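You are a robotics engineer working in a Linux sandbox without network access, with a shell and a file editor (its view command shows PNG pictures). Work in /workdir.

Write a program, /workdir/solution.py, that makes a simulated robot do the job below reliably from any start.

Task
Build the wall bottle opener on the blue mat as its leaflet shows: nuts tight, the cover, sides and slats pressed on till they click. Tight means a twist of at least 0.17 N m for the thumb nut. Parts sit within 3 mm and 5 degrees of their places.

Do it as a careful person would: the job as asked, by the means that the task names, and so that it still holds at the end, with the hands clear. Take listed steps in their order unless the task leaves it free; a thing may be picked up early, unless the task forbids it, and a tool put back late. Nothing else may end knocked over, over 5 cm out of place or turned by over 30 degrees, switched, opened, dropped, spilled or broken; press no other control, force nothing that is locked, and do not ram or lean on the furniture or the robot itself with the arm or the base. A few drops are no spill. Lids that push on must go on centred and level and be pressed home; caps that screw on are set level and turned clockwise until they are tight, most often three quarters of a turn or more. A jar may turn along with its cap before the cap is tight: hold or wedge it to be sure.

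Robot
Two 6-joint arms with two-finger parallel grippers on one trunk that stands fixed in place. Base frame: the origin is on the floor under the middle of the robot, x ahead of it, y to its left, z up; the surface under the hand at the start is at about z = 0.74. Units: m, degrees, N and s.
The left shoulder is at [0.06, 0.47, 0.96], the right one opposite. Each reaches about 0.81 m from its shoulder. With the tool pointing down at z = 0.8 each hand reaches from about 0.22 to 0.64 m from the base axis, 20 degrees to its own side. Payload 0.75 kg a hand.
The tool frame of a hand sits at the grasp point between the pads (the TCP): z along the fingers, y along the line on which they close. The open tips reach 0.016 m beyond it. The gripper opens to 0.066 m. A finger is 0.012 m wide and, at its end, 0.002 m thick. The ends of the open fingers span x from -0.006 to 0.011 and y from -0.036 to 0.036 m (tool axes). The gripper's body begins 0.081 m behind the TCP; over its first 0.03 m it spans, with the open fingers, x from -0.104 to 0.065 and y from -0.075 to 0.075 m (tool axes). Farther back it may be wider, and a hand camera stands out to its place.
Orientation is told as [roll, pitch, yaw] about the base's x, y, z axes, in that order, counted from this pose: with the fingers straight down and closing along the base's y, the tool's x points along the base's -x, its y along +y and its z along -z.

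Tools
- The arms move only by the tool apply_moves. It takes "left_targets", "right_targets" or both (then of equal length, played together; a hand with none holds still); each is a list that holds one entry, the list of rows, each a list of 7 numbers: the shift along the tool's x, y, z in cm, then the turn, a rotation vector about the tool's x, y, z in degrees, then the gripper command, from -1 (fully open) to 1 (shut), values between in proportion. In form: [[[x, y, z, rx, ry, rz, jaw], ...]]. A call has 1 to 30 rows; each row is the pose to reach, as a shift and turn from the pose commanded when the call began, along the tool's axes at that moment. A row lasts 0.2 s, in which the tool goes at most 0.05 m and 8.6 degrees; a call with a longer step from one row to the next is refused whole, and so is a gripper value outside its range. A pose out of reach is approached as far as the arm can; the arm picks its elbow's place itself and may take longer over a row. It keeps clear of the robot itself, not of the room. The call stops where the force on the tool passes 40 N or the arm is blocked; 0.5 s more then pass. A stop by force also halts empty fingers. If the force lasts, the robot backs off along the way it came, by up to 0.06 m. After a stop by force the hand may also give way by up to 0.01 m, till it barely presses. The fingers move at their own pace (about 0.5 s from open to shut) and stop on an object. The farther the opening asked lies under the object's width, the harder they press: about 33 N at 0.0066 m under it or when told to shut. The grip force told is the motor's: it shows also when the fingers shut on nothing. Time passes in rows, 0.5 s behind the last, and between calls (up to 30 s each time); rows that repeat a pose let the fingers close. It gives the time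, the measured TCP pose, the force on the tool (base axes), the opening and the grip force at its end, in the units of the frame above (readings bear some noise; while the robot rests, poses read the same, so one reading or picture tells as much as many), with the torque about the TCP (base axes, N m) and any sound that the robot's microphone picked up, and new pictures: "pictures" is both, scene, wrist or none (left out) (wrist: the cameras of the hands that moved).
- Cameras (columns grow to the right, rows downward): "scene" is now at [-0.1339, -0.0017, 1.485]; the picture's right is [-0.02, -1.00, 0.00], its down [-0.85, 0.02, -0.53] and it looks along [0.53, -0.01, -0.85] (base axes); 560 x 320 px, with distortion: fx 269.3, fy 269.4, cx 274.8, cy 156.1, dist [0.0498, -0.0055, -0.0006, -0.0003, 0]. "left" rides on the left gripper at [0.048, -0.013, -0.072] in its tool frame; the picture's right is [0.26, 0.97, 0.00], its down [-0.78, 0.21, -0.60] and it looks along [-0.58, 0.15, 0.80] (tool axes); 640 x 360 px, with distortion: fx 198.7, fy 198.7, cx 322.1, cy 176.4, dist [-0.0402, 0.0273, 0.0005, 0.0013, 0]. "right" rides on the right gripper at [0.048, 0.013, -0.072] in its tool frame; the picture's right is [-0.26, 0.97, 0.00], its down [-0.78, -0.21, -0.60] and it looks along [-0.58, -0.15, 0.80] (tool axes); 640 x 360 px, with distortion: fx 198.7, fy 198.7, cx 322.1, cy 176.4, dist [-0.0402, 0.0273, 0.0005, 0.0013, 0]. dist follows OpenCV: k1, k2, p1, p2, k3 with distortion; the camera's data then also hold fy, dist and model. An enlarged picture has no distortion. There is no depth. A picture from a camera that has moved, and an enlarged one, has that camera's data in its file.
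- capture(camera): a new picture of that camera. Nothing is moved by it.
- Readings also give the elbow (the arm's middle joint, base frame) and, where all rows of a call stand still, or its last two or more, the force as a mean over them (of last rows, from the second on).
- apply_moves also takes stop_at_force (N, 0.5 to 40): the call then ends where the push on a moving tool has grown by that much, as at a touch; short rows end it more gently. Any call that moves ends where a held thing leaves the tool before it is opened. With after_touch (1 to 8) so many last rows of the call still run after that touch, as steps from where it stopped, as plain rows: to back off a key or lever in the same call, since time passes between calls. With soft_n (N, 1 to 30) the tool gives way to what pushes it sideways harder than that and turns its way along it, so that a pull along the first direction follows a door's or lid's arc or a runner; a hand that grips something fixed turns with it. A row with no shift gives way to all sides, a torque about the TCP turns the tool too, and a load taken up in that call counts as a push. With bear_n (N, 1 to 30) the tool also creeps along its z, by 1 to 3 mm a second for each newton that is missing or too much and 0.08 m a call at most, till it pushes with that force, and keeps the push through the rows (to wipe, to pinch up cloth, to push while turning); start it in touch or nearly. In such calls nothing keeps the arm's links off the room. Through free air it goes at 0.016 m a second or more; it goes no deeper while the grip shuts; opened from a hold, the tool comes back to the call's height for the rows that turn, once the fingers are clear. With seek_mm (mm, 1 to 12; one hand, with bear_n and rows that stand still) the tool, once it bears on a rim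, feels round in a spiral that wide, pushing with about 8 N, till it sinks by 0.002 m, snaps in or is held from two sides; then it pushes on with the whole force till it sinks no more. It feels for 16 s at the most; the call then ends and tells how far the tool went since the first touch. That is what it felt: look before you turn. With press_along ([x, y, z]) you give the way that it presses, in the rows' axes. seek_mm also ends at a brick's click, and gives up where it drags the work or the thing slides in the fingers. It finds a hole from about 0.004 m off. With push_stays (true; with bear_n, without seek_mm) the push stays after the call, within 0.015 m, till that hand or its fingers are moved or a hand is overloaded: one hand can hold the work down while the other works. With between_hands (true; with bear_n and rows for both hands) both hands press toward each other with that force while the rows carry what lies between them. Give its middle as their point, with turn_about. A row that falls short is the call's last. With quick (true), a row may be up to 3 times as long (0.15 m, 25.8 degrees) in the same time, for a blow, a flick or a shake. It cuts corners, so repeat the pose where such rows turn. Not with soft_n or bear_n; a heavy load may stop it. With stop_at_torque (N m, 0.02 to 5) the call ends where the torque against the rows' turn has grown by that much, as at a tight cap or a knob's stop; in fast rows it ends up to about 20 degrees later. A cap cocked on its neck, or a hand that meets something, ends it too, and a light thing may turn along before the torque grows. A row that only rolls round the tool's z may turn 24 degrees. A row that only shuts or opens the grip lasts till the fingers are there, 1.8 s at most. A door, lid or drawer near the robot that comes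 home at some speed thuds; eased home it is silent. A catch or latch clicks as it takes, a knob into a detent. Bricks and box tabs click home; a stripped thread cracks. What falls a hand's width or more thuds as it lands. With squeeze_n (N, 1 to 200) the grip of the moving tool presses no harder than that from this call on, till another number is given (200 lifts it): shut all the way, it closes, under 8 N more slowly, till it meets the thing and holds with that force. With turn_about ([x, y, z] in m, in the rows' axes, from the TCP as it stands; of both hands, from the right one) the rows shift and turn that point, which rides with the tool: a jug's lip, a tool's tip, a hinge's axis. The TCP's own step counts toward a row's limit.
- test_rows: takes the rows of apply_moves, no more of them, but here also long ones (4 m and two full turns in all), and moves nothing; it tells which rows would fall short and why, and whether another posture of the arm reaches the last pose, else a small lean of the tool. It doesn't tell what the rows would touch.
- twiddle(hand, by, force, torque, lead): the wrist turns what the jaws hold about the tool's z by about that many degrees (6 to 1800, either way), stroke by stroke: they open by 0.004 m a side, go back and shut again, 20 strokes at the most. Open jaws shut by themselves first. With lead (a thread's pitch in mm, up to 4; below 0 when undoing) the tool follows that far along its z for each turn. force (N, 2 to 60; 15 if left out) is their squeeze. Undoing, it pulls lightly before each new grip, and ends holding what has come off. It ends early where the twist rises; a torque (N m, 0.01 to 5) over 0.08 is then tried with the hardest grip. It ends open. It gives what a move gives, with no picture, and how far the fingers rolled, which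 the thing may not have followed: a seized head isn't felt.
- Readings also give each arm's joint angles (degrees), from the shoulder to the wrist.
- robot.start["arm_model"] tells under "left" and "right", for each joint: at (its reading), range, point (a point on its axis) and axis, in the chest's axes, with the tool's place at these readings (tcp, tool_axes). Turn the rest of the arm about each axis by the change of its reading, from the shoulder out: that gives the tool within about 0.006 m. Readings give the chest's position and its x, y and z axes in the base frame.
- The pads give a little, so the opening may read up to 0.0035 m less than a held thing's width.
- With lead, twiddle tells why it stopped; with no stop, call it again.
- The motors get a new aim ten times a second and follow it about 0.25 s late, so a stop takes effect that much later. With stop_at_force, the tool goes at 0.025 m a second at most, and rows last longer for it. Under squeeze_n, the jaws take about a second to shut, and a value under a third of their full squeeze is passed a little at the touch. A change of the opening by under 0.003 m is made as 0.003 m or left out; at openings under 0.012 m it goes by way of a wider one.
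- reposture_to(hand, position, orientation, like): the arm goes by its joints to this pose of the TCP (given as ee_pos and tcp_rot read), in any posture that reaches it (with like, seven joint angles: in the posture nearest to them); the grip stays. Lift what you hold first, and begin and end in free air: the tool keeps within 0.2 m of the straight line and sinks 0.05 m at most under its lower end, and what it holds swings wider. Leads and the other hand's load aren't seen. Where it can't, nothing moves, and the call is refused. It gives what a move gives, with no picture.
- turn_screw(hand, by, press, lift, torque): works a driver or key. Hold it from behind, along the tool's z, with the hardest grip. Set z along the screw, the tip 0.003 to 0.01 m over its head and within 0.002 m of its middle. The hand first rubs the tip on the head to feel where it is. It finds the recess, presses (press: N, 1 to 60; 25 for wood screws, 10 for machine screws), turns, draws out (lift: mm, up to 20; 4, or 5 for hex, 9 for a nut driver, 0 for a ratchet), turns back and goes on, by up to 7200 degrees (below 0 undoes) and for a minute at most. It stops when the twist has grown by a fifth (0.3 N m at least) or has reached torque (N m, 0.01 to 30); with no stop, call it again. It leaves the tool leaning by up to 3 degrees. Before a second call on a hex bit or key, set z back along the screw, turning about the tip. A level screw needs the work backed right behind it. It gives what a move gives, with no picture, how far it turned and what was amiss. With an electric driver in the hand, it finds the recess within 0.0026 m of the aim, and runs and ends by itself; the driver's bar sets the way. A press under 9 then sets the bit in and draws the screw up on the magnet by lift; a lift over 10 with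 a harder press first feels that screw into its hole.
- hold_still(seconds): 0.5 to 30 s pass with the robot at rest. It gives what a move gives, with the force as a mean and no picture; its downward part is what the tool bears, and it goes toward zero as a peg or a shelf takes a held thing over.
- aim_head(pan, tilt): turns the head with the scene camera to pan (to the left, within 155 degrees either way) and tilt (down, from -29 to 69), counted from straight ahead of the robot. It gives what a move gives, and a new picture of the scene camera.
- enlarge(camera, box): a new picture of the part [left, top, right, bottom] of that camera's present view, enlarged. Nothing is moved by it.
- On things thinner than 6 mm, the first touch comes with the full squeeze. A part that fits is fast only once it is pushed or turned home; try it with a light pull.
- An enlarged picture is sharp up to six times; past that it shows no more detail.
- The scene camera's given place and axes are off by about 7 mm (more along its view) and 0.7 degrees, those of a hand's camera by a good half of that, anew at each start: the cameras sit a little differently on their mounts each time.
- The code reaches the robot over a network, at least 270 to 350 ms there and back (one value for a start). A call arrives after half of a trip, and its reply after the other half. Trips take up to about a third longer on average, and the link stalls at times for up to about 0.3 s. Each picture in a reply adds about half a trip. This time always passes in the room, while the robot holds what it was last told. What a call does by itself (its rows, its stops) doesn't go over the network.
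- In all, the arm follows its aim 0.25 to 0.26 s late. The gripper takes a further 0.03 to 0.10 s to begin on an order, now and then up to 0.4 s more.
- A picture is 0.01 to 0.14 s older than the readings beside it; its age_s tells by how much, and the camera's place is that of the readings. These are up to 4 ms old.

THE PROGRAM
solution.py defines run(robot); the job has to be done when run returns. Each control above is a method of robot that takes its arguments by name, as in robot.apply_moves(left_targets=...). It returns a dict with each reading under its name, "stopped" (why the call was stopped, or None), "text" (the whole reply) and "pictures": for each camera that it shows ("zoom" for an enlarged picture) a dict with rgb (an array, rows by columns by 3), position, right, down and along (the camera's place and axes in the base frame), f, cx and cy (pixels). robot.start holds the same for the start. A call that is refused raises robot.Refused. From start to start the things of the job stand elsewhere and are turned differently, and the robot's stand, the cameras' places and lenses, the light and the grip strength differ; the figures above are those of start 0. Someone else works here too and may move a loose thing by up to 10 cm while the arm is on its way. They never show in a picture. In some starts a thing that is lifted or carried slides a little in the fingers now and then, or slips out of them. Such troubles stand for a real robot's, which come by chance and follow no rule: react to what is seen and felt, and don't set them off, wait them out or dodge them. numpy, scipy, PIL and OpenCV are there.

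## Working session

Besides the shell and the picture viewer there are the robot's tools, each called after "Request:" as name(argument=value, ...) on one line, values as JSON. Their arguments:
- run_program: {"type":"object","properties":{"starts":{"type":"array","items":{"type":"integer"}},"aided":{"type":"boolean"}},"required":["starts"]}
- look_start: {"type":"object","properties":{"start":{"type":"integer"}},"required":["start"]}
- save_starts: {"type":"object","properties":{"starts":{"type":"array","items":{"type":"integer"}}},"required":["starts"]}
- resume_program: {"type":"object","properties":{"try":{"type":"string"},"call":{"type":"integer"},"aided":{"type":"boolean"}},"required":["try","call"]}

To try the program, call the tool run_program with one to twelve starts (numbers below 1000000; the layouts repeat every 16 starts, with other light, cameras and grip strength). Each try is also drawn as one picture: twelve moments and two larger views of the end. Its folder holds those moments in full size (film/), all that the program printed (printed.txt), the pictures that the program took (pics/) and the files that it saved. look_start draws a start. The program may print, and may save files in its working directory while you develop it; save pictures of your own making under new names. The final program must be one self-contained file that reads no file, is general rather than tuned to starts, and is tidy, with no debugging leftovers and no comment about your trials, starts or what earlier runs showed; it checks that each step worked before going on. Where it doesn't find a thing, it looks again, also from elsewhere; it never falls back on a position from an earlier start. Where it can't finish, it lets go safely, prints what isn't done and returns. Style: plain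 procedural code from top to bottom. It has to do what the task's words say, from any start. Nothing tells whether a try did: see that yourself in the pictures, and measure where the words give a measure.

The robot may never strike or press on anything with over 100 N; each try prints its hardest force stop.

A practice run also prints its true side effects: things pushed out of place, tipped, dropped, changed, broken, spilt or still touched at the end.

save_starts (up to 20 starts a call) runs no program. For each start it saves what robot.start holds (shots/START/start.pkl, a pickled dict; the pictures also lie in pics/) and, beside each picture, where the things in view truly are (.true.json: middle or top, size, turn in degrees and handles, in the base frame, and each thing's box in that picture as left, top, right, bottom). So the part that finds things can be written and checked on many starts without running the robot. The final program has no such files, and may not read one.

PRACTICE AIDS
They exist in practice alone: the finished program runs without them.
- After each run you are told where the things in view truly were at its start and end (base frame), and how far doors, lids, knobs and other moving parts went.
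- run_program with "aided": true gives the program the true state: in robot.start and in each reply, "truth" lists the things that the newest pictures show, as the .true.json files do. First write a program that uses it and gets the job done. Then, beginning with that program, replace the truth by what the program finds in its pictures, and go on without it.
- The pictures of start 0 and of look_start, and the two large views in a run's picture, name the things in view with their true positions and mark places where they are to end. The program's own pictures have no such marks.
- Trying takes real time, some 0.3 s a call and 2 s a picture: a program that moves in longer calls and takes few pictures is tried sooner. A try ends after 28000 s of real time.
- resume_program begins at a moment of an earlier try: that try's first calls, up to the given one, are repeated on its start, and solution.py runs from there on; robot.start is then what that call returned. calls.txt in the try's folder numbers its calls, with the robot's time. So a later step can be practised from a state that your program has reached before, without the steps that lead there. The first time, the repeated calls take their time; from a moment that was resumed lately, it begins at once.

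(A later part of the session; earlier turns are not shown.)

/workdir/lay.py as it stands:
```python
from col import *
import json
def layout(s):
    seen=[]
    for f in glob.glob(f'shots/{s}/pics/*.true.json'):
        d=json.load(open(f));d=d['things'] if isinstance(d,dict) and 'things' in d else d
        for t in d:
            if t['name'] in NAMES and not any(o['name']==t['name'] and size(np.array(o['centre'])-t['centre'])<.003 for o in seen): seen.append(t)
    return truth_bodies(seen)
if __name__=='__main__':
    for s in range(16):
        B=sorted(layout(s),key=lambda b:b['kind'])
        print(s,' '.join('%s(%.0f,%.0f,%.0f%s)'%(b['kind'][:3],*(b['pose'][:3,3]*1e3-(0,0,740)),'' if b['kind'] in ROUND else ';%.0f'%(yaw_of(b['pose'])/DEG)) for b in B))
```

```bash
cd /workdir; awk '/^#7[1-9] /{p=1} /^#80 /{p=0} p' runs/032_start39/replies.txt | grep -v 'joint angles\|elbow\|right_\|chest' | cut -c1-400 | head -120; ls runs/032_start39 runs/032_start39/film
```

```text
#71 enlarge {'camera': 'left', 'box': [168, 0, 520, 198]}
1.78 times; it has an f, cx and cy of its own
#72 apply_moves {}
clock: 134.2
left_ee_pos: [0.4487, 0.2344, 0.7772]
left_tcp_rot: [2.7, -13.0, -96.1]
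left_wrist_force: [-8.2, 3.2, 3.5]
left_moment: [0.12, 0.12, 0.01]
left_finger_gap: 0.0559
left_finger_force: 0.0
left joints allow a turn about the tool's z of: [90.0, -250.0]
head pan, tilt: [3.1, 49.9]
#73 apply_moves {}
clock: 136.0
left_ee_pos: [0.4511, 0.2334, 0.7665]
left_tcp_rot: [3.2, -13.1, -96.4]
left_wrist_force: [-4.9, 2.1, 3.7]
left_moment: [0.09, 0.12, 0.05]
left_finger_gap: 0.0559
left_finger_force: 0.0
left joints allow a turn about the tool's z of: [90.0, -260.0]
head pan, tilt: [3.1, 49.9]
#74 apply_moves {}
clock: 137.5
left_ee_pos: [0.4511, 0.2332, 0.7663]
left_tcp_rot: [3.2, -13.1, -96.4]
left_wrist_force: [-3.8, 1.5, 3.7]
left_mean force: [-3.59, 2.2, 4.22]
left_moment: [-0.08, 0.02, 0.15]
left_finger_gap: 0.0414
left_finger_force: 32.7
left joints allow a turn about the tool's z of: [90.0, -260.0]
head pan, tilt: [3.1, 49.9]
#75 apply_moves {}
clock: 139.8
left_ee_pos: [0.4515, 0.234, 0.7938]
left_tcp_rot: [3.3, -12.9, -96.6]
left_wrist_force: [-3.3, 1.8, -0.1]
left_moment: [-0.11, -0.13, 0.0]
left_finger_gap: 0.0
left_finger_force: 22.7
left joints allow a turn about the tool's z of: [90.0, -250.0]
head pan, tilt: [3.1, 49.9]
stopped in row 6 (left hand): the held thing left the tool; the commanded pose is now the measured one
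#76 apply_moves {}
clock: 141.3
left_ee_pos: [0.4511, 0.2331, 0.7937]
left_tcp_rot: [3.3, -13.1, -96.5]
left_wrist_force: [-1.6, 0.4, 0.1]
left_mean force: [-2.79, 1.34, 0.33]
left_moment: [0.04, -0.06, 0.1]
left_finger_gap: 0.0099
left_finger_force: 0.0
left joints allow a turn about the tool's z of: [90.0, -250.0]
head pan, tilt: [3.1, 49.9]
#77 reposture_to {'hand': 'left', 'position': [0.4553894614514492, 0.23054491454417916, 0.8040765806286555], 'orientation': [4.7001253185810725, -13.584107388270933, -96.81086721271491], 'like': [26.3, 30.9, 0.0, 100.6, 16.7, 42.1, -81.7]}
clock: 142.4
left_ee_pos: [0.4508, 0.2331, 0.7937]
left_tcp_rot: [3.2, -13.1, -96.5]
left_wrist_force: [3.2, -1.0, -0.8]
left_moment: [-0.03, -0.01, 0.05]
left_finger_gap: 0.0099
left_finger_force: 0.1
head pan, tilt: [3.1, 49.9]
#78 apply_moves {}
clock: 144.8
left_ee_pos: [0.4507, 0.2338, 0.8277]
left_tcp_rot: [3.4, -13.0, -96.6]
left_wrist_force: [-0.3, 0.1, -7.2]
left_moment: [-0.08, -0.11, -0.03]
left_finger_gap: 0.0099
left_finger_force: 0.1
left joints allow a turn about the tool's z of: [90.0, -250.0]
head pan, tilt: [3.1, 49.9]
#79 apply_moves {}
clock: 150.2
left_ee_pos: [0.2594, 0.4122, 1.0494]
left_tcp_rot: [-1.0, -1.7, -5.6]
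left_wrist_force: [4.7, -2.2, 3.3]
left_moment: [-0.05, -0.06, -0.11]
left_finger_gap: 0.0099
left_finger_force: 0.0
left joints allow a turn about the tool's z of: [180.0, -160.0]
head pan, tilt: [3.1, 49.9]
runs/032_start39:
L001.jpg
L001.pkl
L002.jpg
L002.pkl
L003.jpg
L003.pkl
L004.jpg
L004.pkl
L005.jpg
L005.pkl
L006.jpg
L006.pkl
L007.jpg
L007.pkl
L008.jpg
L008.pkl
L009.jpg
L009.pkl
L010.jpg
L010.pkl
L011.jpg
L011.pkl
L012.jpg
L012.pkl
calls.txt
film
film.png
log.txt
moves.pkl
pics
printed.txt
replies.txt
s0_36.pkl
s1_68.pkl
solution.py

runs/032_start39/film:
00_0s.png
01_6s.png
02_33s.png
03_49s.png
04_61s.png
05_79s.png
06_90s.png
07_107s.png
08_122s.png
09_140s.png
10_155s.png
11_159s.png
```

```bash
cd /workdir; for s in 30 34 36 37 40 41 42 45 47; do echo "== $s"; awk '/PLAN cover/{p=1} /PLAN bottom/{p=0} p' runs/032_start$s/log.txt | awk '/lower_onto/{p=1} p' | cut -c1-170 | tail -n 22; done
```

```text
== 30
#460 lower_onto
 #463 L56 ok x5 m0.60 brd 0.63/283 cam 0.6/0.2 cover 0.60/335 true [18. -2. 45.] err [-1.1 -0.4  0. ] tilt 1/0 at [-2.2  1.  12.   0.2  0.6  0.4]
 #465   bear 4 [-1.2 -0.3  3.1 -0.1  0.3  0.1] [-2.0, -1.8, 4.9]
 #466   bear 2.5 [ 0.1 -0.3  2.2 -0.   0.2  0.1] [-12.0, -12.5, 8.4]
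 #468 L57 ok x5 m0.63 brd 0.80/195 cam 0.2/0.1 cover 0.53/342 true [17. -1. 35.] err [-0.2  0.3 -0.2] tilt 3/6 at [-0.3 -0.   1.8  0.7 -2.4  0.2]
#468 push_down
 #469 !! snap None []
 #469   bear 8 [ 1.4 -0.1  0.5  0.4 -2.9  0.3] [8.6, 9.3, 12.7]
#474 L58 ok x5 m0.65 brd 0.70/242 cam 0.5/0.1 cover 0.69/389 true [16.  0. 33.] err [-0.   0.1 -0.2] tilt 0/0
#474 over place [ 0.47  0.05 -0.07] [ 0.3  -0.03 -0.32]
== 34
#554 lower_onto
 #557 L56 ok x1 m0.74 brd 0.77/380 cam 0.3/0.0 cover 0.75/246 true [17. -2. 49.] err [-0.1 -0.8 -0.5] tilt 0/1 at [-2.8  1.2 15.5  0.3  0.3  0.1]
 #559   bear 4 [-0.1 -0.4  8.1 -0.1 -0.1 -0. ] [-3.0, -4.0, 7.0]
 #560   bear 4 [ 0.3 -0.5  4.2  0.1  0.5 -0.1] [-7.9, -8.4, 6.4]
 #561   bear 2.5 [ 0.  -0.6  3.8 -0.1  0.3  0. ] [7.9, 6.7, 2.4]
 #563 L57 ok x1 m0.73 brd 0.73/261 cam 0.3/0.1 cover 0.73/247 true [17.  0. 36.] err [-0.1 -1.  -0.2] tilt 0/1 at [-1.4  0.   2.8 -0.   0.   0.1]
#563 push_down
 #564 !! snap None []
 #564   bear 8 [-0.4 -1.2  0.8 -0.  -0.5 -0. ] [3.1, 1.3, 9.2]
#569 L58 ok x1 m0.75 brd 0.79/173 cam 0.3/0.1 cover 0.74/356 true [16.  0. 33.] err [ 0.2 -0.   0. ] tilt 0/0
#569 over place [ 0.36 -0.16  0.18] [ 0.16 -0.18 -0.09]
== 36
#542 lower_onto
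 #545 L63 ok x5 m0.68 brd 0.71/304 cam 1.2/0.1 cover 0.68/342 true [18. -1. 46.] err [-0.3  0.1  0.6] tilt 0/1 at [-1.9  0.3 13.6  0.3 -0.1 -0.3]
 #547   bear 4 [-0.8  0.4  2.7  0.4  0.2 -0. ] [-2.7, -1.0, 6.5]
 #548   bear 2.5 [ 0.4 -0.2  1.2  0.2  0.2  0.1] [-8.1, -6.4, 7.0]
 #550 L64 ok x5 m0.69 brd 0.82/172 cam 0.5/0.1 cover 0.68/347 true [16.  0. 34.] err [1.4 0.2 0.1] tilt 2/3 at [-0.9 -0.8  1.1 -0.4 -1.8  0.2]
#550 push_down
 #551 !! snap None []
 #551   bear 8 [ 0.3 -1.   0.6 -0.4 -2.   0.3] [-6.0, -4.9, 13.8]
#556 L65 ok x1 m0.74 brd 0.84/213 cam 0.3/0.2 cover 0.70/403 true [16.  0. 33.] err [ 0.4  0.5 -0.2] tilt 0/0
#556 over place [ 0.55 -0.32 -0.1 ] [ 0.55 -0.45 -0.27]
== 37
#468 lower_onto
 #471 L54 ok x5 m0.70 brd 0.61/336 cam 0.3/0.0 cover 0.70/361 true [16. -1. 47.] err [-0.1  0.1 -0.4] tilt 0/1 at [ 0.   0.5 13.6 -0.3 -0.2 -0.1]
 #473   bear 4 [-0.1  0.   6.5 -0.   0.1 -0. ] [0.5, -1.3, 6.7]
 #474   bear 4 [ 0.5 -0.1  7.  -0.2  0.2 -0.1] [14.0, -9.4, -2.5]
 #475   bear 4 [ 0.6  0.   7.1 -0.2  0.2 -0. ] [8.9, -4.6, -4.0]
 #476   bear 4 [ 0.6  0.1  7.1 -0.1  0.1 -0. ] [13.2, -8.0, -2.9]
 #477   bear 4 [ 0.7  0.3  7.2 -0.3  0.2  0. ] [16.3, -8.5, -2.7]
 #478   bear 4 [ 0.6  0.3  7.2 -0.3  0.2  0.1] [3.7, -1.2, 2.4]
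 #479   bear 4 [ 0.6  0.1  7.  -0.4  0.2  0.2] [7.8, -2.4, -0.4]
 #480   bear 4 [ 0.7  0.6  7.1 -0.3 -0.   0.3] [0.2, 1.4, 0.3]
 #481   bear 4 [ 0.2  0.3  6.6 -0.1 -0.2  0.4] [-8.7, 7.0, 4.1]
 #482   bear 4 [ 0.1  0.3  4.4  0.2 -0.3  0.5] [-7.1, 4.8, 4.3]
 #483   bear 2.5 [ 0.3 -0.4  0.9  0.2 -0.2  0.2] [0.0, 0.3, 3.9]
 #485 L55 ok x1 m0.71 brd 0.65/258 cam 0.1/0.0 cover 0.73/363 true [16. -1. 34.] err [-0.2  1.  -0.2] tilt 0/0 at [ 0.2 -0.4  0.8 -0.4  0.1  0.3]
#485 push_down
 #486 !! snap None []
 #486   bear 8 [ 0.3 -1.4 -0.7 -0.5  0.3  0.4] [4.3, -2.6, 14.6]
#491 L56 ok x1 m0.74 brd 0.78/240 cam 0.0/0.1 cover 0.71/406 true [16. -1. 33.] err [ 0.1  0.8 -0. ] tilt 1/0
#491 over place [ 0.26 -0.06  0.13] [ 0.09 -0.21 -0.18]
== 40
#506 lower_onto
 #509 L57 ok x5 m0.71 brd 0.74/401 cam 0.4/0.0 cover 0.63/350 true [16.  0. 48.] err [-0.3  0.4 -0.5] tilt 1/0 at [ 0.2 -0.4 14.5  0.6  0.4  0.2]
 #511   bear 4 [-0.5  1.6  5.8  0.3  0.1  0.2] [1.9, -2.3, 5.7]
 #512   bear 4 [0.3 1.5 2.5 0.6 0.  0.4] [-7.0, 7.1, 2.7]
 #513   bear 2.5 [-0.2  1.4  0.7  0.3  0.   0. ] [-0.8, 1.4, 6.2]
 #515 L58 ok x1 m0.71 brd 0.77/240 cam 0.1/0.1 cover 0.68/371 true [16. -1. 35.] err [ 0.3  0.  -0.9] tilt 5/5 at [-0.  -0.2  1.2 -4.7 -1.6 -0. ]
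#515 push_down
 #516 !! snap None []
 #516   bear 8 [-0.2 -1.  -0.9 -5.  -1.3  0. ] [0.8, -1.7, 12.9]
#521 L59 ok x1 m0.75 brd 0.79/294 cam 0.5/0.1 cover 0.70/408 true [16.  0. 33.] err [ 0.3  0.2 -0.1] tilt 0/0
#521 over place [ 0.36 -0.31 -0.02] [ 0.2  -0.37 -0.25]
== 41
#509 lower_onto
 #512 L57 ok x5 m0.66 brd 0.67/316 cam 0.5/0.1 cover 0.65/357 true [17. -0. 48.] err [-0.1  0.  -0.5] tilt 0/0 at [-0.8  0.3 14.5  0.1 -0.2 -0.1]
 #514   bear 4 [ 1.5  0.6  3.8  0.1 -0.2 -0.2] [-0.4, 0.0, 5.5]
 #515   bear 2.5 [ 0.4 -0.6  0.6  0.1 -0.2 -0.2] [-7.7, 5.3, 6.0]
 #517 L58 ok x5 m0.67 brd 0.68/163 cam 0.3/0.1 cover 0.67/360 true [17.  1. 34.] err [-0.4  0.1 -0.2] tilt 0/0 at [-0.8 -0.9  0.8 -0.2  0.5 -0.1]
#517 push_down
 #518 !! snap None []
 #518   bear 8 [ 0.2 -0.7 -1.9 -0.   0.1 -0.5] [-11.9, 8.9, 13.9]
#523 L59 ok x1 m0.72 brd 0.80/192 cam 0.3/0.1 cover 0.68/430 true [16. -0. 33.] err [-0.1  0.4  0. ] tilt 0/0
#523 over place [0.22 0.15 0.18] [ 0.07 -0.04 -0.16]
== 42
#540 lower_onto
 #543 L62 ok x5 m0.67 brd 0.59/285 cam 0.1/0.1 cover 0.67/330 true [13.  2. 44.] err [ 1.3 -0.6 -0.2] tilt 0/0 at [-1.7 -1.6 10.8 -0.3  0.1 -0.2]
 #545   bear 4 [ 0.2  0.8  5.3  0.1 -0.2  0. ] [8.4, 8.3, 3.0]
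 #546   bear 2.5 [-0.4  0.8  5.1 -0.   0.   0.1] [-10.3, -8.0, 3.2]
 #547   bear 2.5 [-0.2  1.2  3.2 -0.   0.   0.1] [-10.1, -10.1, 6.5]
 #549 L63 ok x5 m0.69 brd 0.58/208 cam 0.9/0.2 cover 0.66/331 true [16.  0. 36.] err [ 0.6 -0.2 -0.5] tilt 1/1 at [ 0.1  0.6  2.5  0.  -0.5 -0. ]
#549 push_down
 #550   bear 8 [ 0.8  1.2  1.2 -0.5 -1.6  0.9] [2.0, 2.2, 11.7]
 #551   bear 13 [ 1.   1.2  1.1 -0.4 -1.7  0.8] [9.2, 8.7, 18.1]
 #552   bear 18 [ 0.7  0.9  0.7 -0.8 -1.8  1.3] [0.4, 1.3, 23.2]
 #553 !! snap None []
 #553   bear 23 [ 0.5  0.7  0.2 -1.1 -1.8  1.3] [5.8, 5.2, 25.5]
#558 L64 ok x1 m0.71 brd 0.76/279 cam 0.6/0.2 cover 0.66/381 true [16. -0. 33.] err [ 0.4  0.1 -0.2] tilt 0/0
#558 over place [ 0.06  0.41 -0.16] [ 0.01  0.38 -0.23]
== 45
#456 lower_onto
 #459 L52 ok x1 m0.71 brd 0.76/273 cam 0.2/0.1 cover 0.68/324 true [20. -1. 45.] err [-0.3  0.  -0.4] tilt 1/1 at [-3.8 -1.1 11.6 -0.4  0.5  0. ]
 #461   bear 4 [-1.2 -0.1  7.7  0.1  0.3 -0.1] [-3.7, -3.0, 8.9]
 #462   bear 4 [ 0.2 -0.1  4.8  0.2  0.5  0. ] [-6.2, -6.9, 5.4]
 #463   bear 2.5 [ 0.5  0.1  1.5  0.1 -0.1 -0.1] [3.7, 4.3, 4.7]
 #465 L53 ok x1 m0.73 brd 0.91/178 cam 0.5/0.0 cover 0.67/330 true [17. -1. 34.] err [-0.8  0.6  0.1] tilt 4/4 at [ 0.4  0.2  1.1 -0.3 -3.4 -0.1]
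#465 push_down
 #466 !! snap None []
 #466   bear 8 [ 2.6 -0.4  0.1 -0.4 -4.1 -0.2] [2.7, 4.0, 13.4]
#471 L54 ok x1 m0.73 brd 0.84/225 cam 0.4/0.0 cover 0.68/377 true [16.  0. 33.] err [-0.3  0.2 -0.2] tilt 0/0
#471 over place [ 0.3   0.36 -0.1 ] [ 0.16  0.21 -0.36]
== 47
#487 lower_onto
 #490 L56 ok x5 m0.63 brd 0.62/299 cam 0.8/0.2 cover 0.69/364 true [18. -1. 46.] err [-1.7  0.2 -0.4] tilt 0/0 at [-0.1 -0.7 12.6 -0.1 -0.5  0.1]
 #492   bear 4 [ 0.  -2.1  4.  -0.4  0.2 -0.1] [3.1, 3.8, 5.3]
 #493   bear 2.5 [-0.6 -0.7  2.1 -0.1  0.3 -0.1] [-12.4, -11.3, 6.7]
 #495 L57 ok x5 m0.65 brd 0.76/215 cam 0.2/0.0 cover 0.66/403 true [18. -2. 36.] err [-1.8  0.4 -0.5] tilt 11/11 at [-0.9  1.3  2.7 11.  -0.  -0.4]
#495 push_down
 #496   bear 8 [-0.7  2.9  1.5 11.6  0.3 -0.6] [0.9, 1.1, 10.4]
 #497 !! snap None []
 #497   bear 13 [-0.4  3.3 -1.  11.5  0.2 -0.6] [-1.4, -0.3, 12.7]
#502 L58 ok x1 m0.73 brd 0.77/264 cam 0.3/0.1 cover 0.69/413 true [15.  0. 33.] err [ 0.1 -0.6 -0.3] tilt 1/0
#502 over place [-0.1   0.78 -0.07] [-0.43  0.7  -0.55]
```

```bash
cd /workdir; grep -v '  bear\|stroke\|pull\|torque' runs/032_start28/log.txt | cut -c1-200
```

```text
#17 L1 ok x5 m0.77 brd 0.76/162 cam 13.4/2.1 
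#19 L2 ok x1 m0.74 brd 0.79/245 cam 5.9/0.7 
#21 L3 ok x1 m0.72 brd 0.75/243 cam 2.2/0.4 
#32 L4 ok x1 m0.72 brd 0.77/167 cam 14.0/1.4 
#34 L5 ok x5 m0.70 brd 0.78/321 cam 7.7/0.5 
#36 L6 ok x5 m0.69 brd 0.75/233 cam 3.1/0.7 
#36 MISSING []
#36 PLAN plinth ('slide', 'right', 1.3, 30, array([-45.,   0.,  33.]))
#36 slide_board
 #36 take_hold
  #38 L7 ok x5 m0.66 brd 0.69/327 cam 2.2/0.3 board 0.69/327 true [ 0.  0. 24.] err [-0.   0.   0.5] tilt 0/0
 #72 L8 ok x5 m0.67 brd 0.72/334 cam 0.4/0.1 board 0.72/334 true [ 0.  0. 24.] err [0.  0.  0.5] tilt 0/0
#72 PLAN plinth ('fit', 'right', 6.2, 20, array([-54.,  -0.,   4.]))
#72 take_hold
 #75 L9 ok x1 m0.71 brd 0.90/72 cam 2.9/0.1 plinth 0.92/359 true [-199. -226.   15.] err [ 2.6 -1.7  0.6] tilt 0/0
#84 L10 ok x5 m0.70 brd 0.63/318 cam 0.5/0.2 plinth 0.90/347 true [-102.  -43.   68.] err [0.8 0.  0.2] tilt 0/0
#85 lower_onto
 #88 L11 ok x1 m0.78 brd 0.66/225 cam 0.6/0.1 plinth 0.90/348 true [-89.   0.  60.] err [-0.5  0.4 -0. ] tilt 0/0 at [-0.5 -0.4 35.  -0.1  0.   0.1]
 #96 L12 ok x1 m0.76 brd 0.67/331 cam 0.5/0.0 plinth 0.92/335 true [-89.   0.  28.] err [-0.6 -0.3  0.1] tilt 1/1 at [-0.4  0.3  3.1  0.3  0.5 -0.4]
#96 push_down
#101 L13 ok x1 m0.73 brd 0.62/331 cam 0.3/0.1 plinth 0.87/336 true [-90.   1.  25.] err [-0.4 -0.3  0.8] tilt 0/0
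#101 over place [0.9  0.5  0.98] [0.52 0.31 0.53]
#101 PLAN opener ('rest', 'left', 13.3, 0, array([32., -0.,  4.]))
#101 take_hold
 #107 L14 ok x5 m0.67 brd 0.75/143 cam 1.9/0.6 opener 0.77/298 true [-198. -119.   20.] err [ 0.  -1.4  0.6] tilt 0/0
#113 put_down
 #116 L15 ok x5 m0.66 brd 0.79/188 cam 2.1/0.2 opener 0.83/338 true [-202. -228.   57.] err [ 0.2 -1.9  1.5] tilt 0/0 at [-3.1  0.8 38.6 -0.  -0.3 -0.2]
 #123 L16 ok x5 m0.64 brd 0.76/177 cam 0.1/0.1 opener 0.84/292 true [-199. -229.   20.] err [ 1.6 -0.6 -0.3] tilt 1/0
#123 PLAN opener ('fit', 'right', 6.5, 20, array([48.,  0.,  2.]))
#123 take_hold
 #128 L17 ok x5 m0.67 brd 0.88/67 cam 5.1/0.7 opener 0.78/386 true [-199. -229.   20.] err [ 1.9 -4.7  0.9] tilt 0/0
#137 L18 ok x5 m0.68 brd 0.56/247 cam 4.7/0.9 opener 0.74/376 true [-104.  -37.   72.] err [-0.6 -1.  -1.3] tilt 1/1 at [-14.7 -38.   30.2   0.5   0.5  -1.3]
#138 lower_onto
 #141 L19 ok x5 m0.66 brd 0.52/190 cam 0.9/0.3 opener 0.75/378 true [-90.   4.  70.] err [-0.1 -1.2  0.8] tilt 1/1 at [-0.2  3.  30.3  0.9  0.2 -0.1]
 #146 L20 ok x5 m0.63 brd 0.59/278 cam 0.2/0.1 opener 0.66/364 true [-90.   0.  45.] err [ 1.  -1.3  0.2] tilt 1/1 at [ 1.  -1.4  4.7 -0.4 -0.1  0.2]
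#146 push_down
#151 L21 ok x5 m0.68 brd 0.43/267 cam 0.5/0.2 opener 0.79/376 true [-90.   0.  40.] err [ 0.4 -0.5 -0.2] tilt 1/0
#151 over place [ 0.04 -0.23 -0.3 ] [-0.84 -0.55 -1.06]
#151 PLAN nut ('rest', 'left', -0.0, 22, array([ 2., -1., 15.]))
#151 take_hold
 #157 L22 ok x1 m0.82 brd 0.00/0 cam 1.3/0.1 nut 0.81/252 true [-288.  111.    8.] err [-0.2  0.8 -0.2] tilt 0/0
#166 take_hold FALSE
#166 FAILED nut
#166 survey
#173 PLAN nut ('rest', 'left', -0.0, 23, array([ 2., -2., 16.]))
#173 take_hold
 #178 L23 ok x1 m0.84 brd 0.00/0 cam 0.4/0.0 nut 0.84/249 true [-288.  113.    8.] err [-0.8  1.1 -0.4] tilt 0/0
#185 take_hold FALSE
#185 FAILED nut
#185 survey
 #195 L24 ok x1 m0.75 brd 0.82/249 cam 0.5/0.2 
 #197 L25 ok x1 m0.75 brd 0.74/153 cam 0.3/0.2 
#197 PLAN nut ('fit', 'left', 3.0, 45, array([ 0.,  0., 12.]))
#197 take_hold
 #200 L26 ok x1 m0.80 brd 0.74/15 cam 1.0/0.2 nut 0.83/258 true [-257.   15.    8.] err [ 0.4  1.1 -0.2] tilt 0/0
#207 L27 ok x5 m0.69 brd 0.60/386 cam 0.9/0.1 nut 0.88/239 true [-135.    2.   80.] err [ 0.1 -0.   0.5] tilt 1/1 at [ 1.4  1.6 35.   0.9 -0.1 -0. ]
#208 lower_onto
 #211 L28 ok x5 m0.71 brd 0.63/366 cam 0.2/0.1 nut 0.85/240 true [-137.    0.   63.] err [0.1 0.  0.2] tilt 1/1 at [-1.5  1.2 17.7  0.2  0.4  0.2]
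 #216 L29 ok x1 m0.73 brd 0.67/281 cam 0.5/0.1 nut 0.86/241 true [-135.    0.   51.] err [-0.1 -0.   0.5] tilt 0/0 at [-0.1  0.1  6.   0.2 -0.1 -0.3]
#216 catch_thread
#223 push_down
#228 L30 ok x5 m0.65 brd 0.60/329 cam 0.5/0.1 nut 0.77/263 true [-135.   -1.   51.] err [0.2 1.  0.1] tilt 0/0
#228 over place [ 0.05 -0.19  5.59] [ 0.02 -0.25  5.51]
#228 screw_tight
 #232 L31 ok x1 m0.72 brd 0.61/208 cam 1.0/0.1 nut 0.80/246 true [-135.   -1.   51.] err [-0.1  1.   0.5] tilt 0/0
 #232 over place [0.03 0.1  6.01] [-0.02  0.01  5.9 ]
 #249 L32 ok x5 m0.70 brd 0.57/227 cam 0.4/0.1 nut 0.83/258 true [-135.    1.   51.] err [-0.4 -1.2 -0.4] tilt 0/0
 #249 over place [0.21 0.42 5.16] [0.11 0.36 5.03]
 #266 L33 ok x5 m0.69 brd 0.56/227 cam 0.5/0.1 nut 0.82/259 true [-135.    0.   50.] err [-0.6 -0.3  0. ] tilt 0/0
 #266 over place [0.07 0.59 4.61] [-0.04  0.55  4.48]
 #283 L34 ok x1 m0.72 brd 0.60/226 cam 0.1/0.0 nut 0.84/256 true [-135.    0.   50.] err [-0.4 -0.4 -0.5] tilt 0/0
 #283 over place [0.06 0.4  4.04] [-0.06  0.38  3.9 ]
 #300 L35 ok x1 m0.71 brd 0.58/222 cam 0.3/0.1 nut 0.83/262 true [-135.   -1.   49.] err [-0.6  0.6 -0.1] tilt 0/0
 #300 over place [0.04 0.61 3.5 ] [-0.09  0.55  3.35]
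 #317 L36 ok x4 m0.71 brd 0.58/226 cam 0.2/0.1 nut 0.83/259 true [-135.   -1.   49.] err [-0.7  0.7 -0.7] tilt 0/0
 #317 over place [0.1  0.76 2.91] [-0.03  0.69  2.75]
 #334 L37 ok x1 m0.71 brd 0.61/221 cam 0.3/0.0 nut 0.83/262 true [-135.    1.   48.] err [-0.7 -0.7 -0.2] tilt 0/0
 #334 over place [0.07 0.79 2.36] [-0.06  0.71  2.19]
 #351 L38 ok x1 m0.72 brd 0.60/224 cam 0.2/0.0 nut 0.83/260 true [-135.   -0.   48.] err [-0.7  0.2 -0.8] tilt 0/0
 #351 over place [-0.05  0.81  1.76] [-0.2   0.73  1.58]
 #368 L39 ok x5 m0.71 brd 0.60/219 cam 0.2/0.1 nut 0.82/262 true [-135.    0.   47.] err [-0.6 -0.1 -0.3] tilt 0/0
 #368 over place [-0.01  0.85  1.26] [-0.16  0.72  1.05]
 #385 L40 ok x2 m0.71 brd 0.62/233 cam 0.1/0.0 nut 0.82/259 true [-135.    0.   47.] err [-0.5 -0.4 -0.8] tilt 0/0
 #385 over place [0.07 0.85 0.81] [-0.1   0.74  0.6 ]
 #402 L41 ok x1 m0.71 brd 0.64/230 cam 0.1/0.1 nut 0.83/262 true [-135.   -1.   46.] err [-0.4  0.5 -0.4] tilt 0/0
 #402 over place [-0.    0.82  0.2 ] [-0.13  0.75  0.04]
 #419 L42 ok x5 m0.70 brd 0.61/252 cam 0.2/0.0 nut 0.83/260 true [-135.   -0.   46.] err [-1.2  0.1 -0.8] tilt 0/0
 #419 over place [-0.13  0.74 -0.21] [-0.27  0.66 -0.37]
 #437 L43 ok x1 m0.71 brd 0.64/242 cam 0.6/0.1 nut 0.82/260 true [-135.    0.   45.] err [-0.9 -0.1 -0. ] tilt 0/0
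 #437 over place [ 0.    0.7  -0.43] [-0.14  0.6  -0.62]
 #445 L44 ok x2 m0.72 brd 0.65/273 cam 0.6/0.0 nut 0.83/257 true [-135.    0.   45.] err [-0.9 -0.2  0. ] tilt 0/0
 #445 over place [-0.06  0.63 -0.39] [-0.21  0.54 -0.57]
 #448 L45 ok x5 m0.71 brd 0.71/306 cam 0.5/0.0 nut 0.77/246 true [-135.    0.   45.] err [-0.7 -0.3  0.2] tilt 0/0
 #448 over place [-0.23  0.42 -0.24] [-0.36  0.39 -0.39]
#448 PLAN nut None
#448 FAILED nut
#448 survey
 #457 L46 ok x1 m0.77 brd 0.81/269 cam 0.5/0.2 
 #459 L47 ok x1 m0.75 brd 0.77/160 cam 0.4/0.2 
#459 PLAN nut None
#459 FAILED nut
#459 survey
#466 PLAN nut None
#466 FAILED nut
```

```bash
cd /workdir; for s in 30 34 36 37 40 41 42 45 47; do echo "== $s"; grep  'PLAN\|FAILED\|FALSE\|BAD\|passed its' runs/032_start$s/log.txt | cut -c1-150 | sed 's/array//' ; done
```

```text
== 30
#36 PLAN plinth ('fit', 'left', 1.0, 15, ([0., 0., 4.]))
#67 PLAN opener ('fit', 'left', 1.2, 15, ([-8., -0.,  2.]))
#91 PLAN nut ('rest', 'left', 0.0, -8, ([-1., -2., 14.]))
#110 PLAN nut ('fit', 'left', 0.3, 20, ([-0.,  0., 12.]))
#265 PLAN nut ('fit', 'left', 1.9, 45, ([-0., -0., 12.]))
#421 PLAN slug ('fit', 'right', 2.6, 35, ([ 0.,  0., 12.]))
#449 PLAN cover ('fit', 'right', 1.8, 35, ([-0., -0., 11.]))
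#474 PLAN bottom ('fit', 'right', 0.4, 25, ([-0.,  0., 30.]))
#509 PLAN side ('fit', 'right', 2.8, 35, ([-0.,  0., 34.]))
#564 PLAN side ('fit', 'right', 0.1, 20, ([ 0.,  0., 34.]))
#598 PLAN slat ('fit', 'right', 0.7, 20, ([0., 0., 3.]))
#630 PLAN slat ('fit', 'right', 0.7, 25, ([-0., -0.,  3.]))
== 34
#35 PLAN plinth ('fit', 'left', 3.7, 20, ([9., 0., 4.]))
#63 PLAN opener ('fit', 'left', 3.7, 25, ([ 8., -0.,  2.]))
#115 lower_onto FALSE
#163 PLAN nut ('fit', 'left', 2.2, 15, ([-0., -0., 12.]))
#318 PLAN nut ('fit', 'left', 1.5, 40, ([-0.,  0., 12.]))
#507 PLAN slug ('fit', 'right', 6.5, 50, ([ 0., -0., 12.]))
#541 PLAN cover ('fit', 'right', 5.7, 50, ([-0.,  0., 11.]))
#569 PLAN bottom ('fit', 'right', 1.4, 35, ([-8., -0., 30.]))
#602 PLAN side ('slide', 'right', 1.2, 30, ([147.,  -0.,  33.]))
#626 PLAN side ('fit', 'right', 2.9, 35, ([-0.,  0., 34.]))
 #629 L67 BAD x5 m0.63 brd 0.75/506 cam 1.4/0.4 side 0.21/315 true [ -38. -160.   35.] err [-13.7   0.8  -0.5] tilt 0/0
#629 take_hold FALSE
#629 FAILED side
#640 PLAN side ('fit', 'right', 2.5, 35, ([ 0., -0., 34.]))
#709 PLAN side ('fit', 'right', 1.3, 30, ([-0.,  0., 34.]))
#745 PLAN slat ('fit', 'right', 1.1, 30, ([ 0., 10.,  3.]))
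#773 PLAN slat ('fit', 'right', 3.5, 45, ([0., 0., 3.]))
== 36
#36 PLAN plinth ('slide', 'left', 0.6, 25, ([-135.,    0.,   33.]))
#54 PLAN plinth ('fit', 'left', 2.6, 25, ([0., 0., 4.]))
#85 PLAN opener ('fit', 'left', 2.4, 25, ([ 8., -0.,  2.]))
#112 PLAN nut ('rest', 'left', 0.0, 6, ([ 1., -1., 14.]))
#129 PLAN nut ('fit', 'left', 0.3, 20, ([ 0.,  0., 12.]))
#283 PLAN nut ('rest', 'left', 4.2, -5, ([ 0., -0., 12.]))
#302 PLAN nut ('fit', 'left', 0.7, 30, ([ 0.,  0., 12.]))
#500 PLAN slug ('fit', 'right', 2.4, 30, ([-0., -0., 12.]))
#530 PLAN cover ('fit', 'right', 1.5, 35, ([-0.,  0., 11.]))
#556 PLAN bottom ('fit', 'right', 0.4, 25, ([ 0., -0., 30.]))
#596 PLAN side ('fit', 'right', 2.8, 35, ([ 0., -0., 34.]))
#677 PLAN side ('fit', 'right', 0.3, 25, ([ 0., -0., 34.]))
#713 PLAN slat ('fit', 'right', 0.5, 20, ([-0.,  0.,  3.]))
#744 PLAN slat ('fit', 'right', 0.9, 25, ([-0., 10.,  3.]))
== 37
#36 PLAN plinth ('fit', 'left', 0.8, 15, ([ 0., -0.,  4.]))
#68 PLAN opener ('fit', 'left', 1.0, 15, ([-0., -0.,  2.]))
#94 PLAN nut ('fit', 'left', 1.9, 30, ([-0.,  0., 12.]))
#246 PLAN nut ('fit', 'left', 1.2, 40, ([ 0.,  0., 12.]))
#401 PLAN slug ('fit', 'left', 1.2, 20, ([-0.,  0., 12.]))
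#426 PLAN cover ('rest', 'right', 3.7, 20, ([-0.,  0., 11.]))
 #430 L48 BAD x5 m0.37 brd 0.81/75 cam 1.8/0.6 cover 0.21/342 true [247. -17.  11.] err [ -2.5 -58.8  -0.9] tilt 0/0
#430 take_hold FALSE
#430 FAILED cover
#436 PLAN cover ('rest', 'right', 4.6, 30, ([ 0.,  0., 11.]))
#454 PLAN cover ('fit', 'left', 1.3, 25, ([-0., -0., 11.]))
#491 PLAN bottom ('slide', 'left', 1.4, 10, ([-100.,    0.,   28.]))
#510 PLAN bottom ('fit', 'left', 2.1, 40, ([16.,  0., 30.]))
#535 PLAN side ('fit', 'left', 3.6, 40, ([27.,  0., 34.]))
#609 PLAN side ('fit', 'left', 1.3, 35, ([ 9., -0., 34.]))
#651 PLAN slat ('fit', 'left', 4.4, 45, ([ 0., 10.,  3.]))
#680 PLAN slat ('fit', 'left', 1.9, 30, ([-0., 10.,  3.]))
== 40
#36 PLAN plinth ('fit', 'left', 0.7, 15, ([0., 0., 4.]))
#68 PLAN opener ('fit', 'left', 1.2, 10, ([-16.,   0.,   2.]))
#96 PLAN nut ('fit', 'left', 1.6, 35, ([ 0., -0., 12.]))
 #116 L20 BAD x5 m0.62 brd 0.46/114 cam 0.5/0.1 nut 0.81/256 true [-135.    0.   51.] err [-0.6 -0.5  0.1] tilt 0/0 at [-0.6  0.3  5.6  0.1  0.1  0.1]
#248 PLAN nut ('fit', 'left', 0.3, 15, ([-0.,  0., 12.]))
#419 PLAN slug ('rest', 'right', 3.9, 20, ([ 0.,  0., 12.]))
#439 PLAN slug ('fit', 'left', 1.2, 20, ([ 0.,  0., 12.]))
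#468 PLAN cover ('rest', 'right', 4.0, 25, ([-0., -0., 11.]))
 #488 L54 BAD x5 m0.52 brd 0.85/146 cam 1.2/0.5 cover 0.39/413 true [ 257. -123.   11.] err [ 0.7  0.2 -0. ] tilt 0/0
#488 put_down FALSE
#488 FAILED cover
#493 PLAN cover ('fit', 'left', 1.3, 30, ([ 0.,  0., 11.]))
#521 PLAN bottom ('fit', 'left', 0.6, 30, ([ 8.,  0., 30.]))
#553 PLAN side ('fit', 'left', 1.4, 30, ([-9., -0., 34.]))
#621 PLAN side ('fit', 'left', 0.4, 20, ([-0., -0., 34.]))
#659 PLAN slat ('fit', 'left', 1.6, 35, ([ 0., 10.,  3.]))
#687 PLAN slat ('fit', 'left', 0.9, 25, ([-0., -0.,  3.]))
== 41
#17 L1 BAD x5 m0.36 brd 0.27/129 cam 62.3/3.1 
#36 PLAN plinth ('fit', 'left', 1.1, 20, ([ 0., -0.,  4.]))
#79 PLAN opener ('fit', 'left', 1.3, 15, ([-8., -0.,  2.]))
#105 PLAN nut ('fit', 'left', 3.5, 30, ([ 0., -0., 12.]))
#270 PLAN nut ('fit', 'left', 2.0, 30, ([-0.,  0., 12.]))
#422 PLAN slug ('rest', 'right', 5.2, 15, ([-0.,  0., 12.]))
#444 PLAN slug ('fit', 'left', 2.6, 35, ([-0.,  0., 12.]))
#473 PLAN cover ('rest', 'right', 6.0, 45, ([ 0., -0., 11.]))
#495 PLAN cover ('fit', 'left', 1.8, 35, ([-0.,  0., 11.]))
#523 PLAN bottom ('fit', 'right', 2.8, 40, ([-24.,   0.,  30.]))
#562 PLAN side ('slide', 'right', 1.9, 40, ([147.,   0.,  33.]))
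#582 PLAN side ('fit', 'right', 6.7, 45, ([ 0.,  0., 34.]))
 #607 !! None stopped in row 3 (right hand): the force on the tool passed its limit at 40 N (the readings are from after the stop); the commanded pose
#664 PLAN side ('fit', 'right', 2.7, 40, ([ 0.,  0., 34.]))
#703 PLAN slat ('fit', 'right', 1.8, 35, ([-0., 10.,  3.]))
#734 PLAN slat ('rest', 'right', 6.2, 20, ([-0., -0.,  3.]))
#752 PLAN slat ('fit', 'left', 3.5, 45, ([ 0., 10.,  3.]))
== 42
#36 PLAN plinth ('fit', 'right', 8.2, 25, ([-45.,   0.,   4.]))
#67 PLAN opener ('rest', 'left', 11.7, 10, ([-0., -0.,  2.]))
#88 PLAN opener ('fit', 'right', 9.7, 25, ([-48.,   0.,   5.]))
#115 PLAN nut ('rest', 'left', 4.1, 40, ([ 0., -0., 12.]))
 #132 L21 BAD x5 m0.57 brd 0.87/78 cam 9.0/0.2 nut 0.40/167 true [110. 214.  37.] err [-4.7 -0.  11.8] tilt 0/2 at [-1.5 -4.  40.1  0.2  0.3 -0.1]
 #134 L22 BAD x5 m0.60 brd 0.86/78 cam 0.2/0.0 nut 0.39/193 true [110. 213.  38.] err [ 2.9  2.  15. ] tilt 0/2 at [-1.4 -3.6 40.3  0.2  0.3 -0.1]
#134 put_down FALSE
#134 FAILED nut
  #137 L23 BAD x5 m0.58 brd 0.83/84 cam 0.3/0.0 nut 0.38/184 true [100. 211.  34.] err [ 3.5  2.3 15.4] tilt 1/2 at [-2.5  5.9 36.7 -0.   0.7  4.7]
  #139 L24 BAD x5 m0.57 brd 0.82/83 cam 0.7/0.2 nut 0.34/161 true [100. 212.  34.] err [ 5.4  1.7 15.5] tilt 1/2 at [-2.   4.6 36.5 -0.1  0.9  4.7]
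 #139 put_down FALSE
#142 free_hand FALSE
#149 PLAN nut ('fit', 'right', 3.5, 25, ([-0., -0., 12.]))
#306 PLAN nut ('fit', 'left', 1.9, 40, ([ 0., -0., 12.]))
#501 PLAN slug ('fit', 'right', 3.2, 40, ([ 0., -0., 12.]))
#528 PLAN cover ('fit', 'right', 3.1, 40, ([-0., -0., 11.]))
#558 PLAN bottom ('fit', 'left', 0.1, 20, ([-0.,  0., 30.]))
#598 PLAN side ('fit', 'left', 0.9, 15, ([ 0.,  0., 34.]))
#680 PLAN side ('fit', 'left', 0.1, 15, ([-0.,  0., 34.]))
#717 PLAN slat ('fit', 'left', 1.2, 25, ([-0., 10.,  3.]))
#746 PLAN slat ('rest', 'right', 4.1, 15, ([-0.,  0.,  3.]))
#767 PLAN slat ('fit', 'left', 1.5, 25, ([0., 0., 3.]))
== 45
#36 PLAN plinth ('fit', 'left', 1.0, 20, ([ 0., -0.,  4.]))
#66 PLAN opener ('fit', 'left', 1.3, 15, ([-16.,   0.,   2.]))
#105 PLAN nut ('fit', 'left', 2.7, 30, ([-0., -0., 12.]))
#262 PLAN nut ('fit', 'left', 2.1, 40, ([-0., -0., 12.]))
#413 PLAN slug ('fit', 'right', 3.0, 35, ([ 0.,  0., 12.]))
#443 PLAN cover ('fit', 'right', 2.0, 40, ([-0.,  0., 11.]))
#471 PLAN bottom ('fit', 'right', 0.5, 25, ([-8., -0., 30.]))
#504 PLAN side ('fit', 'right', 3.3, 40, ([-0.,  0., 34.]))
#546 PLAN side ('fit', 'right', 0.2, 25, ([ 0.,  0., 34.]))
#581 PLAN slat ('fit', 'right', 0.5, 20, ([-0.,  0.,  3.]))
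#610 PLAN slat ('fit', 'right', 1.0, 30, ([-0., 10.,  3.]))
== 47
#36 PLAN plinth ('fit', 'left', 1.7, 15, ([9., 0., 4.]))
#64 PLAN opener ('fit', 'left', 1.6, 15, ([-8., -0.,  2.]))
#89 PLAN nut ('fit', 'left', 2.8, 35, ([-0.,  0., 12.]))
 #104 L19 BAD x5 m0.60 brd 0.58/225 cam 0.6/0.1 nut 0.46/253 true [-136.   -2.   64.] err [1.4 1.  1.1] tilt 0/1 at [-0.8 -1.3 19.9  0.2  0.1 -0. ]
#104 lower_onto FALSE
#244 PLAN nut ('fit', 'left', 3.7, -20, ([ 0.,  0., 12.]))
#446 PLAN slug ('fit', 'right', 3.6, 20, ([ 0.,  0., 12.]))
#474 PLAN cover ('fit', 'right', 1.0, 30, ([ 0.,  0., 11.]))
#502 PLAN bottom ('fit', 'right', 0.2, 20, ([ 0.,  0., 30.]))
#538 PLAN side ('fit', 'right', 2.2, 35, ([-0., -0., 34.]))
#595 PLAN side ('fit', 'right', 0.1, 20, ([-0., -0., 34.]))
#637 PLAN slat ('fit', 'right', 0.4, 20, ([-0., -0.,  3.]))
#665 PLAN slat ('fit', 'right', 0.5, 20, ([ 0., -0.,  3.]))
```

```bash
cd /workdir; ls runs/032_start39/pics | tail -30; tail -20 runs/032_start39/calls.txt; cat rep.py; cat dbg.py; cat mont.py
```

```text
078_left.json
078_left.png
079_zoom.json
079_zoom.png
084_left.json
084_left.png
085_zoom.json
085_zoom.png
088_left.json
088_left.png
089_zoom.json
089_zoom.png
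101_scene.json
101_scene.png
102_zoom.json
102_zoom.png
103_zoom.json
103_zoom.png
104_scene.json
104_scene.png
105_zoom.json
105_zoom.png
106_zoom.json
106_zoom.png
107_scene.json
107_scene.png
108_zoom.json
108_zoom.png
109_zoom.json
109_zoom.png
70 131.2 s capture
71 131.7 s enlarge
72 134.2 s apply_moves
73 136.0 s apply_moves
74 137.5 s apply_moves
75 139.8 s apply_moves
76 141.3 s apply_moves
77 142.4 s reposture_to
78 144.8 s apply_moves
79 150.2 s apply_moves
80 151.5 s apply_moves
81 151.9 s capture
82 152.4 s enlarge
83 152.9 s enlarge
84 155.2 s capture
85 155.7 s enlarge
86 156.2 s enlarge
87 157.4 s capture
88 157.9 s enlarge
89 158.4 s enlarge
"""offline replay of the first pictures of a run"""
from lay import *
import main,os,sys,time
def raw(f):
    d=json.load(open(f[:-4]+'.json'));d['rgb']=cv2.imread(f)[...,::-1];return d
def files(run):return sorted(glob.glob(run+'/pics/*.png'),key=lambda f:int(os.path.basename(f).split('_')[0]))
def cam(f):return f.rsplit('_',1)[1][:-4]
def scenes(run):
    F=files(run)[3:];out=[];cur=[]
    for f in F:
        if cam(f)=='zoom':cur.append(f)
        else:
            if cur:out.append(cur);cur=[]
            if cam(f)!='scene':break
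    return [joined([picture_of(raw(f)) for f in c]) for c in out[:3]]
class R0:start=pickle.load(open('shots/0/start.pkl','rb'))
def truth(run):
    s=int(run.split('start')[1])%16;B=layout(s)
    if s==2:B.append({'kind':'nut','shape':SHAPES['nut'],'pose':flat(.501,.043,TABLE)})
    return B
def errs(job,B):
    tb=[x for x in B if x['kind']=='board'][0];out=[]
    for f in job['parts']:
        k=f['kind'];r=invert(job['board']['pose'])@f['pose'];d=min((difference(invert(tb['pose'])@t['pose'],r) for t in B if t['kind']==k),key=lambda d:size(d[:3]));per=SYMMETRY[k]
        out.append((k,size(d[:3])*1e3,0 if k in ROUND else (d[5]/DEG+per/2)%per-per/2))
    return out
RUNS=sorted(glob.glob('runs/02[79]_start*'))
if __name__=='__main__':
  for run in [r for r in RUNS if len(sys.argv)<2 or r.split('start')[1] in sys.argv[1:]]:
    B=truth(run);tb=[x for x in B if x['kind']=='board'][0]
    for p in scenes(run):
        t=time.time();job=make_job(R0);g=p['pose'];ok=find_bench(job,p)
        if 'board' not in job:print(run,'NO BOARD');continue
        find_missing(job,p);E=errs(job,B)
        print(run[9:],ok,'f%.0f'%p['focal'][0],'bench %.2f board %.2f'%(job['bench']['match'],job['board']['match']),np.round(difference(tb['pose'],job['board']['pose'])[[0,1,5]]*(1e3,1e3,57.3),1),'fix',np.round(difference(g,p['pose'])*np.r_[[1e3]*3,[57.3]*3],1),missing(job),' '.join('%s %.0f/%.0f'%e for e in E if e[1]>3.5 or abs(e[2])>3),'%.0fs'%(time.time()-t),flush=True)
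from main import *
import pickle,glob,time
from mont import mont
np.set_printoptions(precision=2,suppress=True,linewidth=200)
cv2.setNumThreads(1)
def draw(pic,bodies,screens=(),sc=1,gamma=0.75,crop=None,colors=None):
    im=np.clip(pic['image'][:,:,::-1],0,255);im=(255*(im/255.)**gamma).astype(np.uint8)
    im=cv2.resize(im,None,fx=sc,fy=sc,interpolation=cv2.INTER_CUBIC if sc>1 else cv2.INTER_AREA)
    if bodies:
        s=edge_samples(pic,bodies,screens,spacing=5/sc)
        for u,o in zip(s['pixel'],s['owner']): cv2.circle(im,tuple(np.round(((u+.5)*sc-.5)*16).astype(int)),9,colors[o] if colors else(0,255,0),-1,cv2.LINE_AA,4)
    if crop: im=im[int(crop[1]*sc):int(crop[3]*sc),int(crop[0]*sc):int(crop[2]*sc)]
    return np.ascontiguousarray(im)
DOWN=np.diag([-1.,1,-1])
def readT(r,h): return pose(Rotation.from_euler('xyz',r[h+'_tcp_rot'],degrees=True).as_matrix()@DOWN,r[h+'_ee_pos'])
import sys,cv2,numpy as np
def mont(files,out,cols=2,scale=1.0,gamma=1.0):
    ims=[]
    for f in files:
        im=cv2.imread(f) if isinstance(f,str) else f
        if scale!=1: im=cv2.resize(im,None,fx=scale,fy=scale,interpolation=cv2.INTER_CUBIC if scale>1 else cv2.INTER_AREA)
        if gamma!=1: im=(255*(im/255.)**gamma).astype(np.uint8)
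        if isinstance(f,str): cv2.putText(im,f.split('/')[-1][:-4],(4,14),0,0.45,(0,255,0),1)
        ims.append(im)
    h=max(i.shape[0] for i in ims);w=max(i.shape[1] for i in ims)
    rows=(len(ims)+cols-1)//cols
    M=np.zeros((rows*h,cols*w,3),np.uint8)
    for k,i in enumerate(ims):
        M[k//cols*h:k//cols*h+i.shape[0],k%cols*w:k%cols*w+i.shape[1]]=i
    cv2.imwrite(out,M)
if __name__=='__main__':
    mont(sys.argv[5:],sys.argv[1],int(sys.argv[2]),float(sys.argv[3]),float(sys.argv[4]))
```

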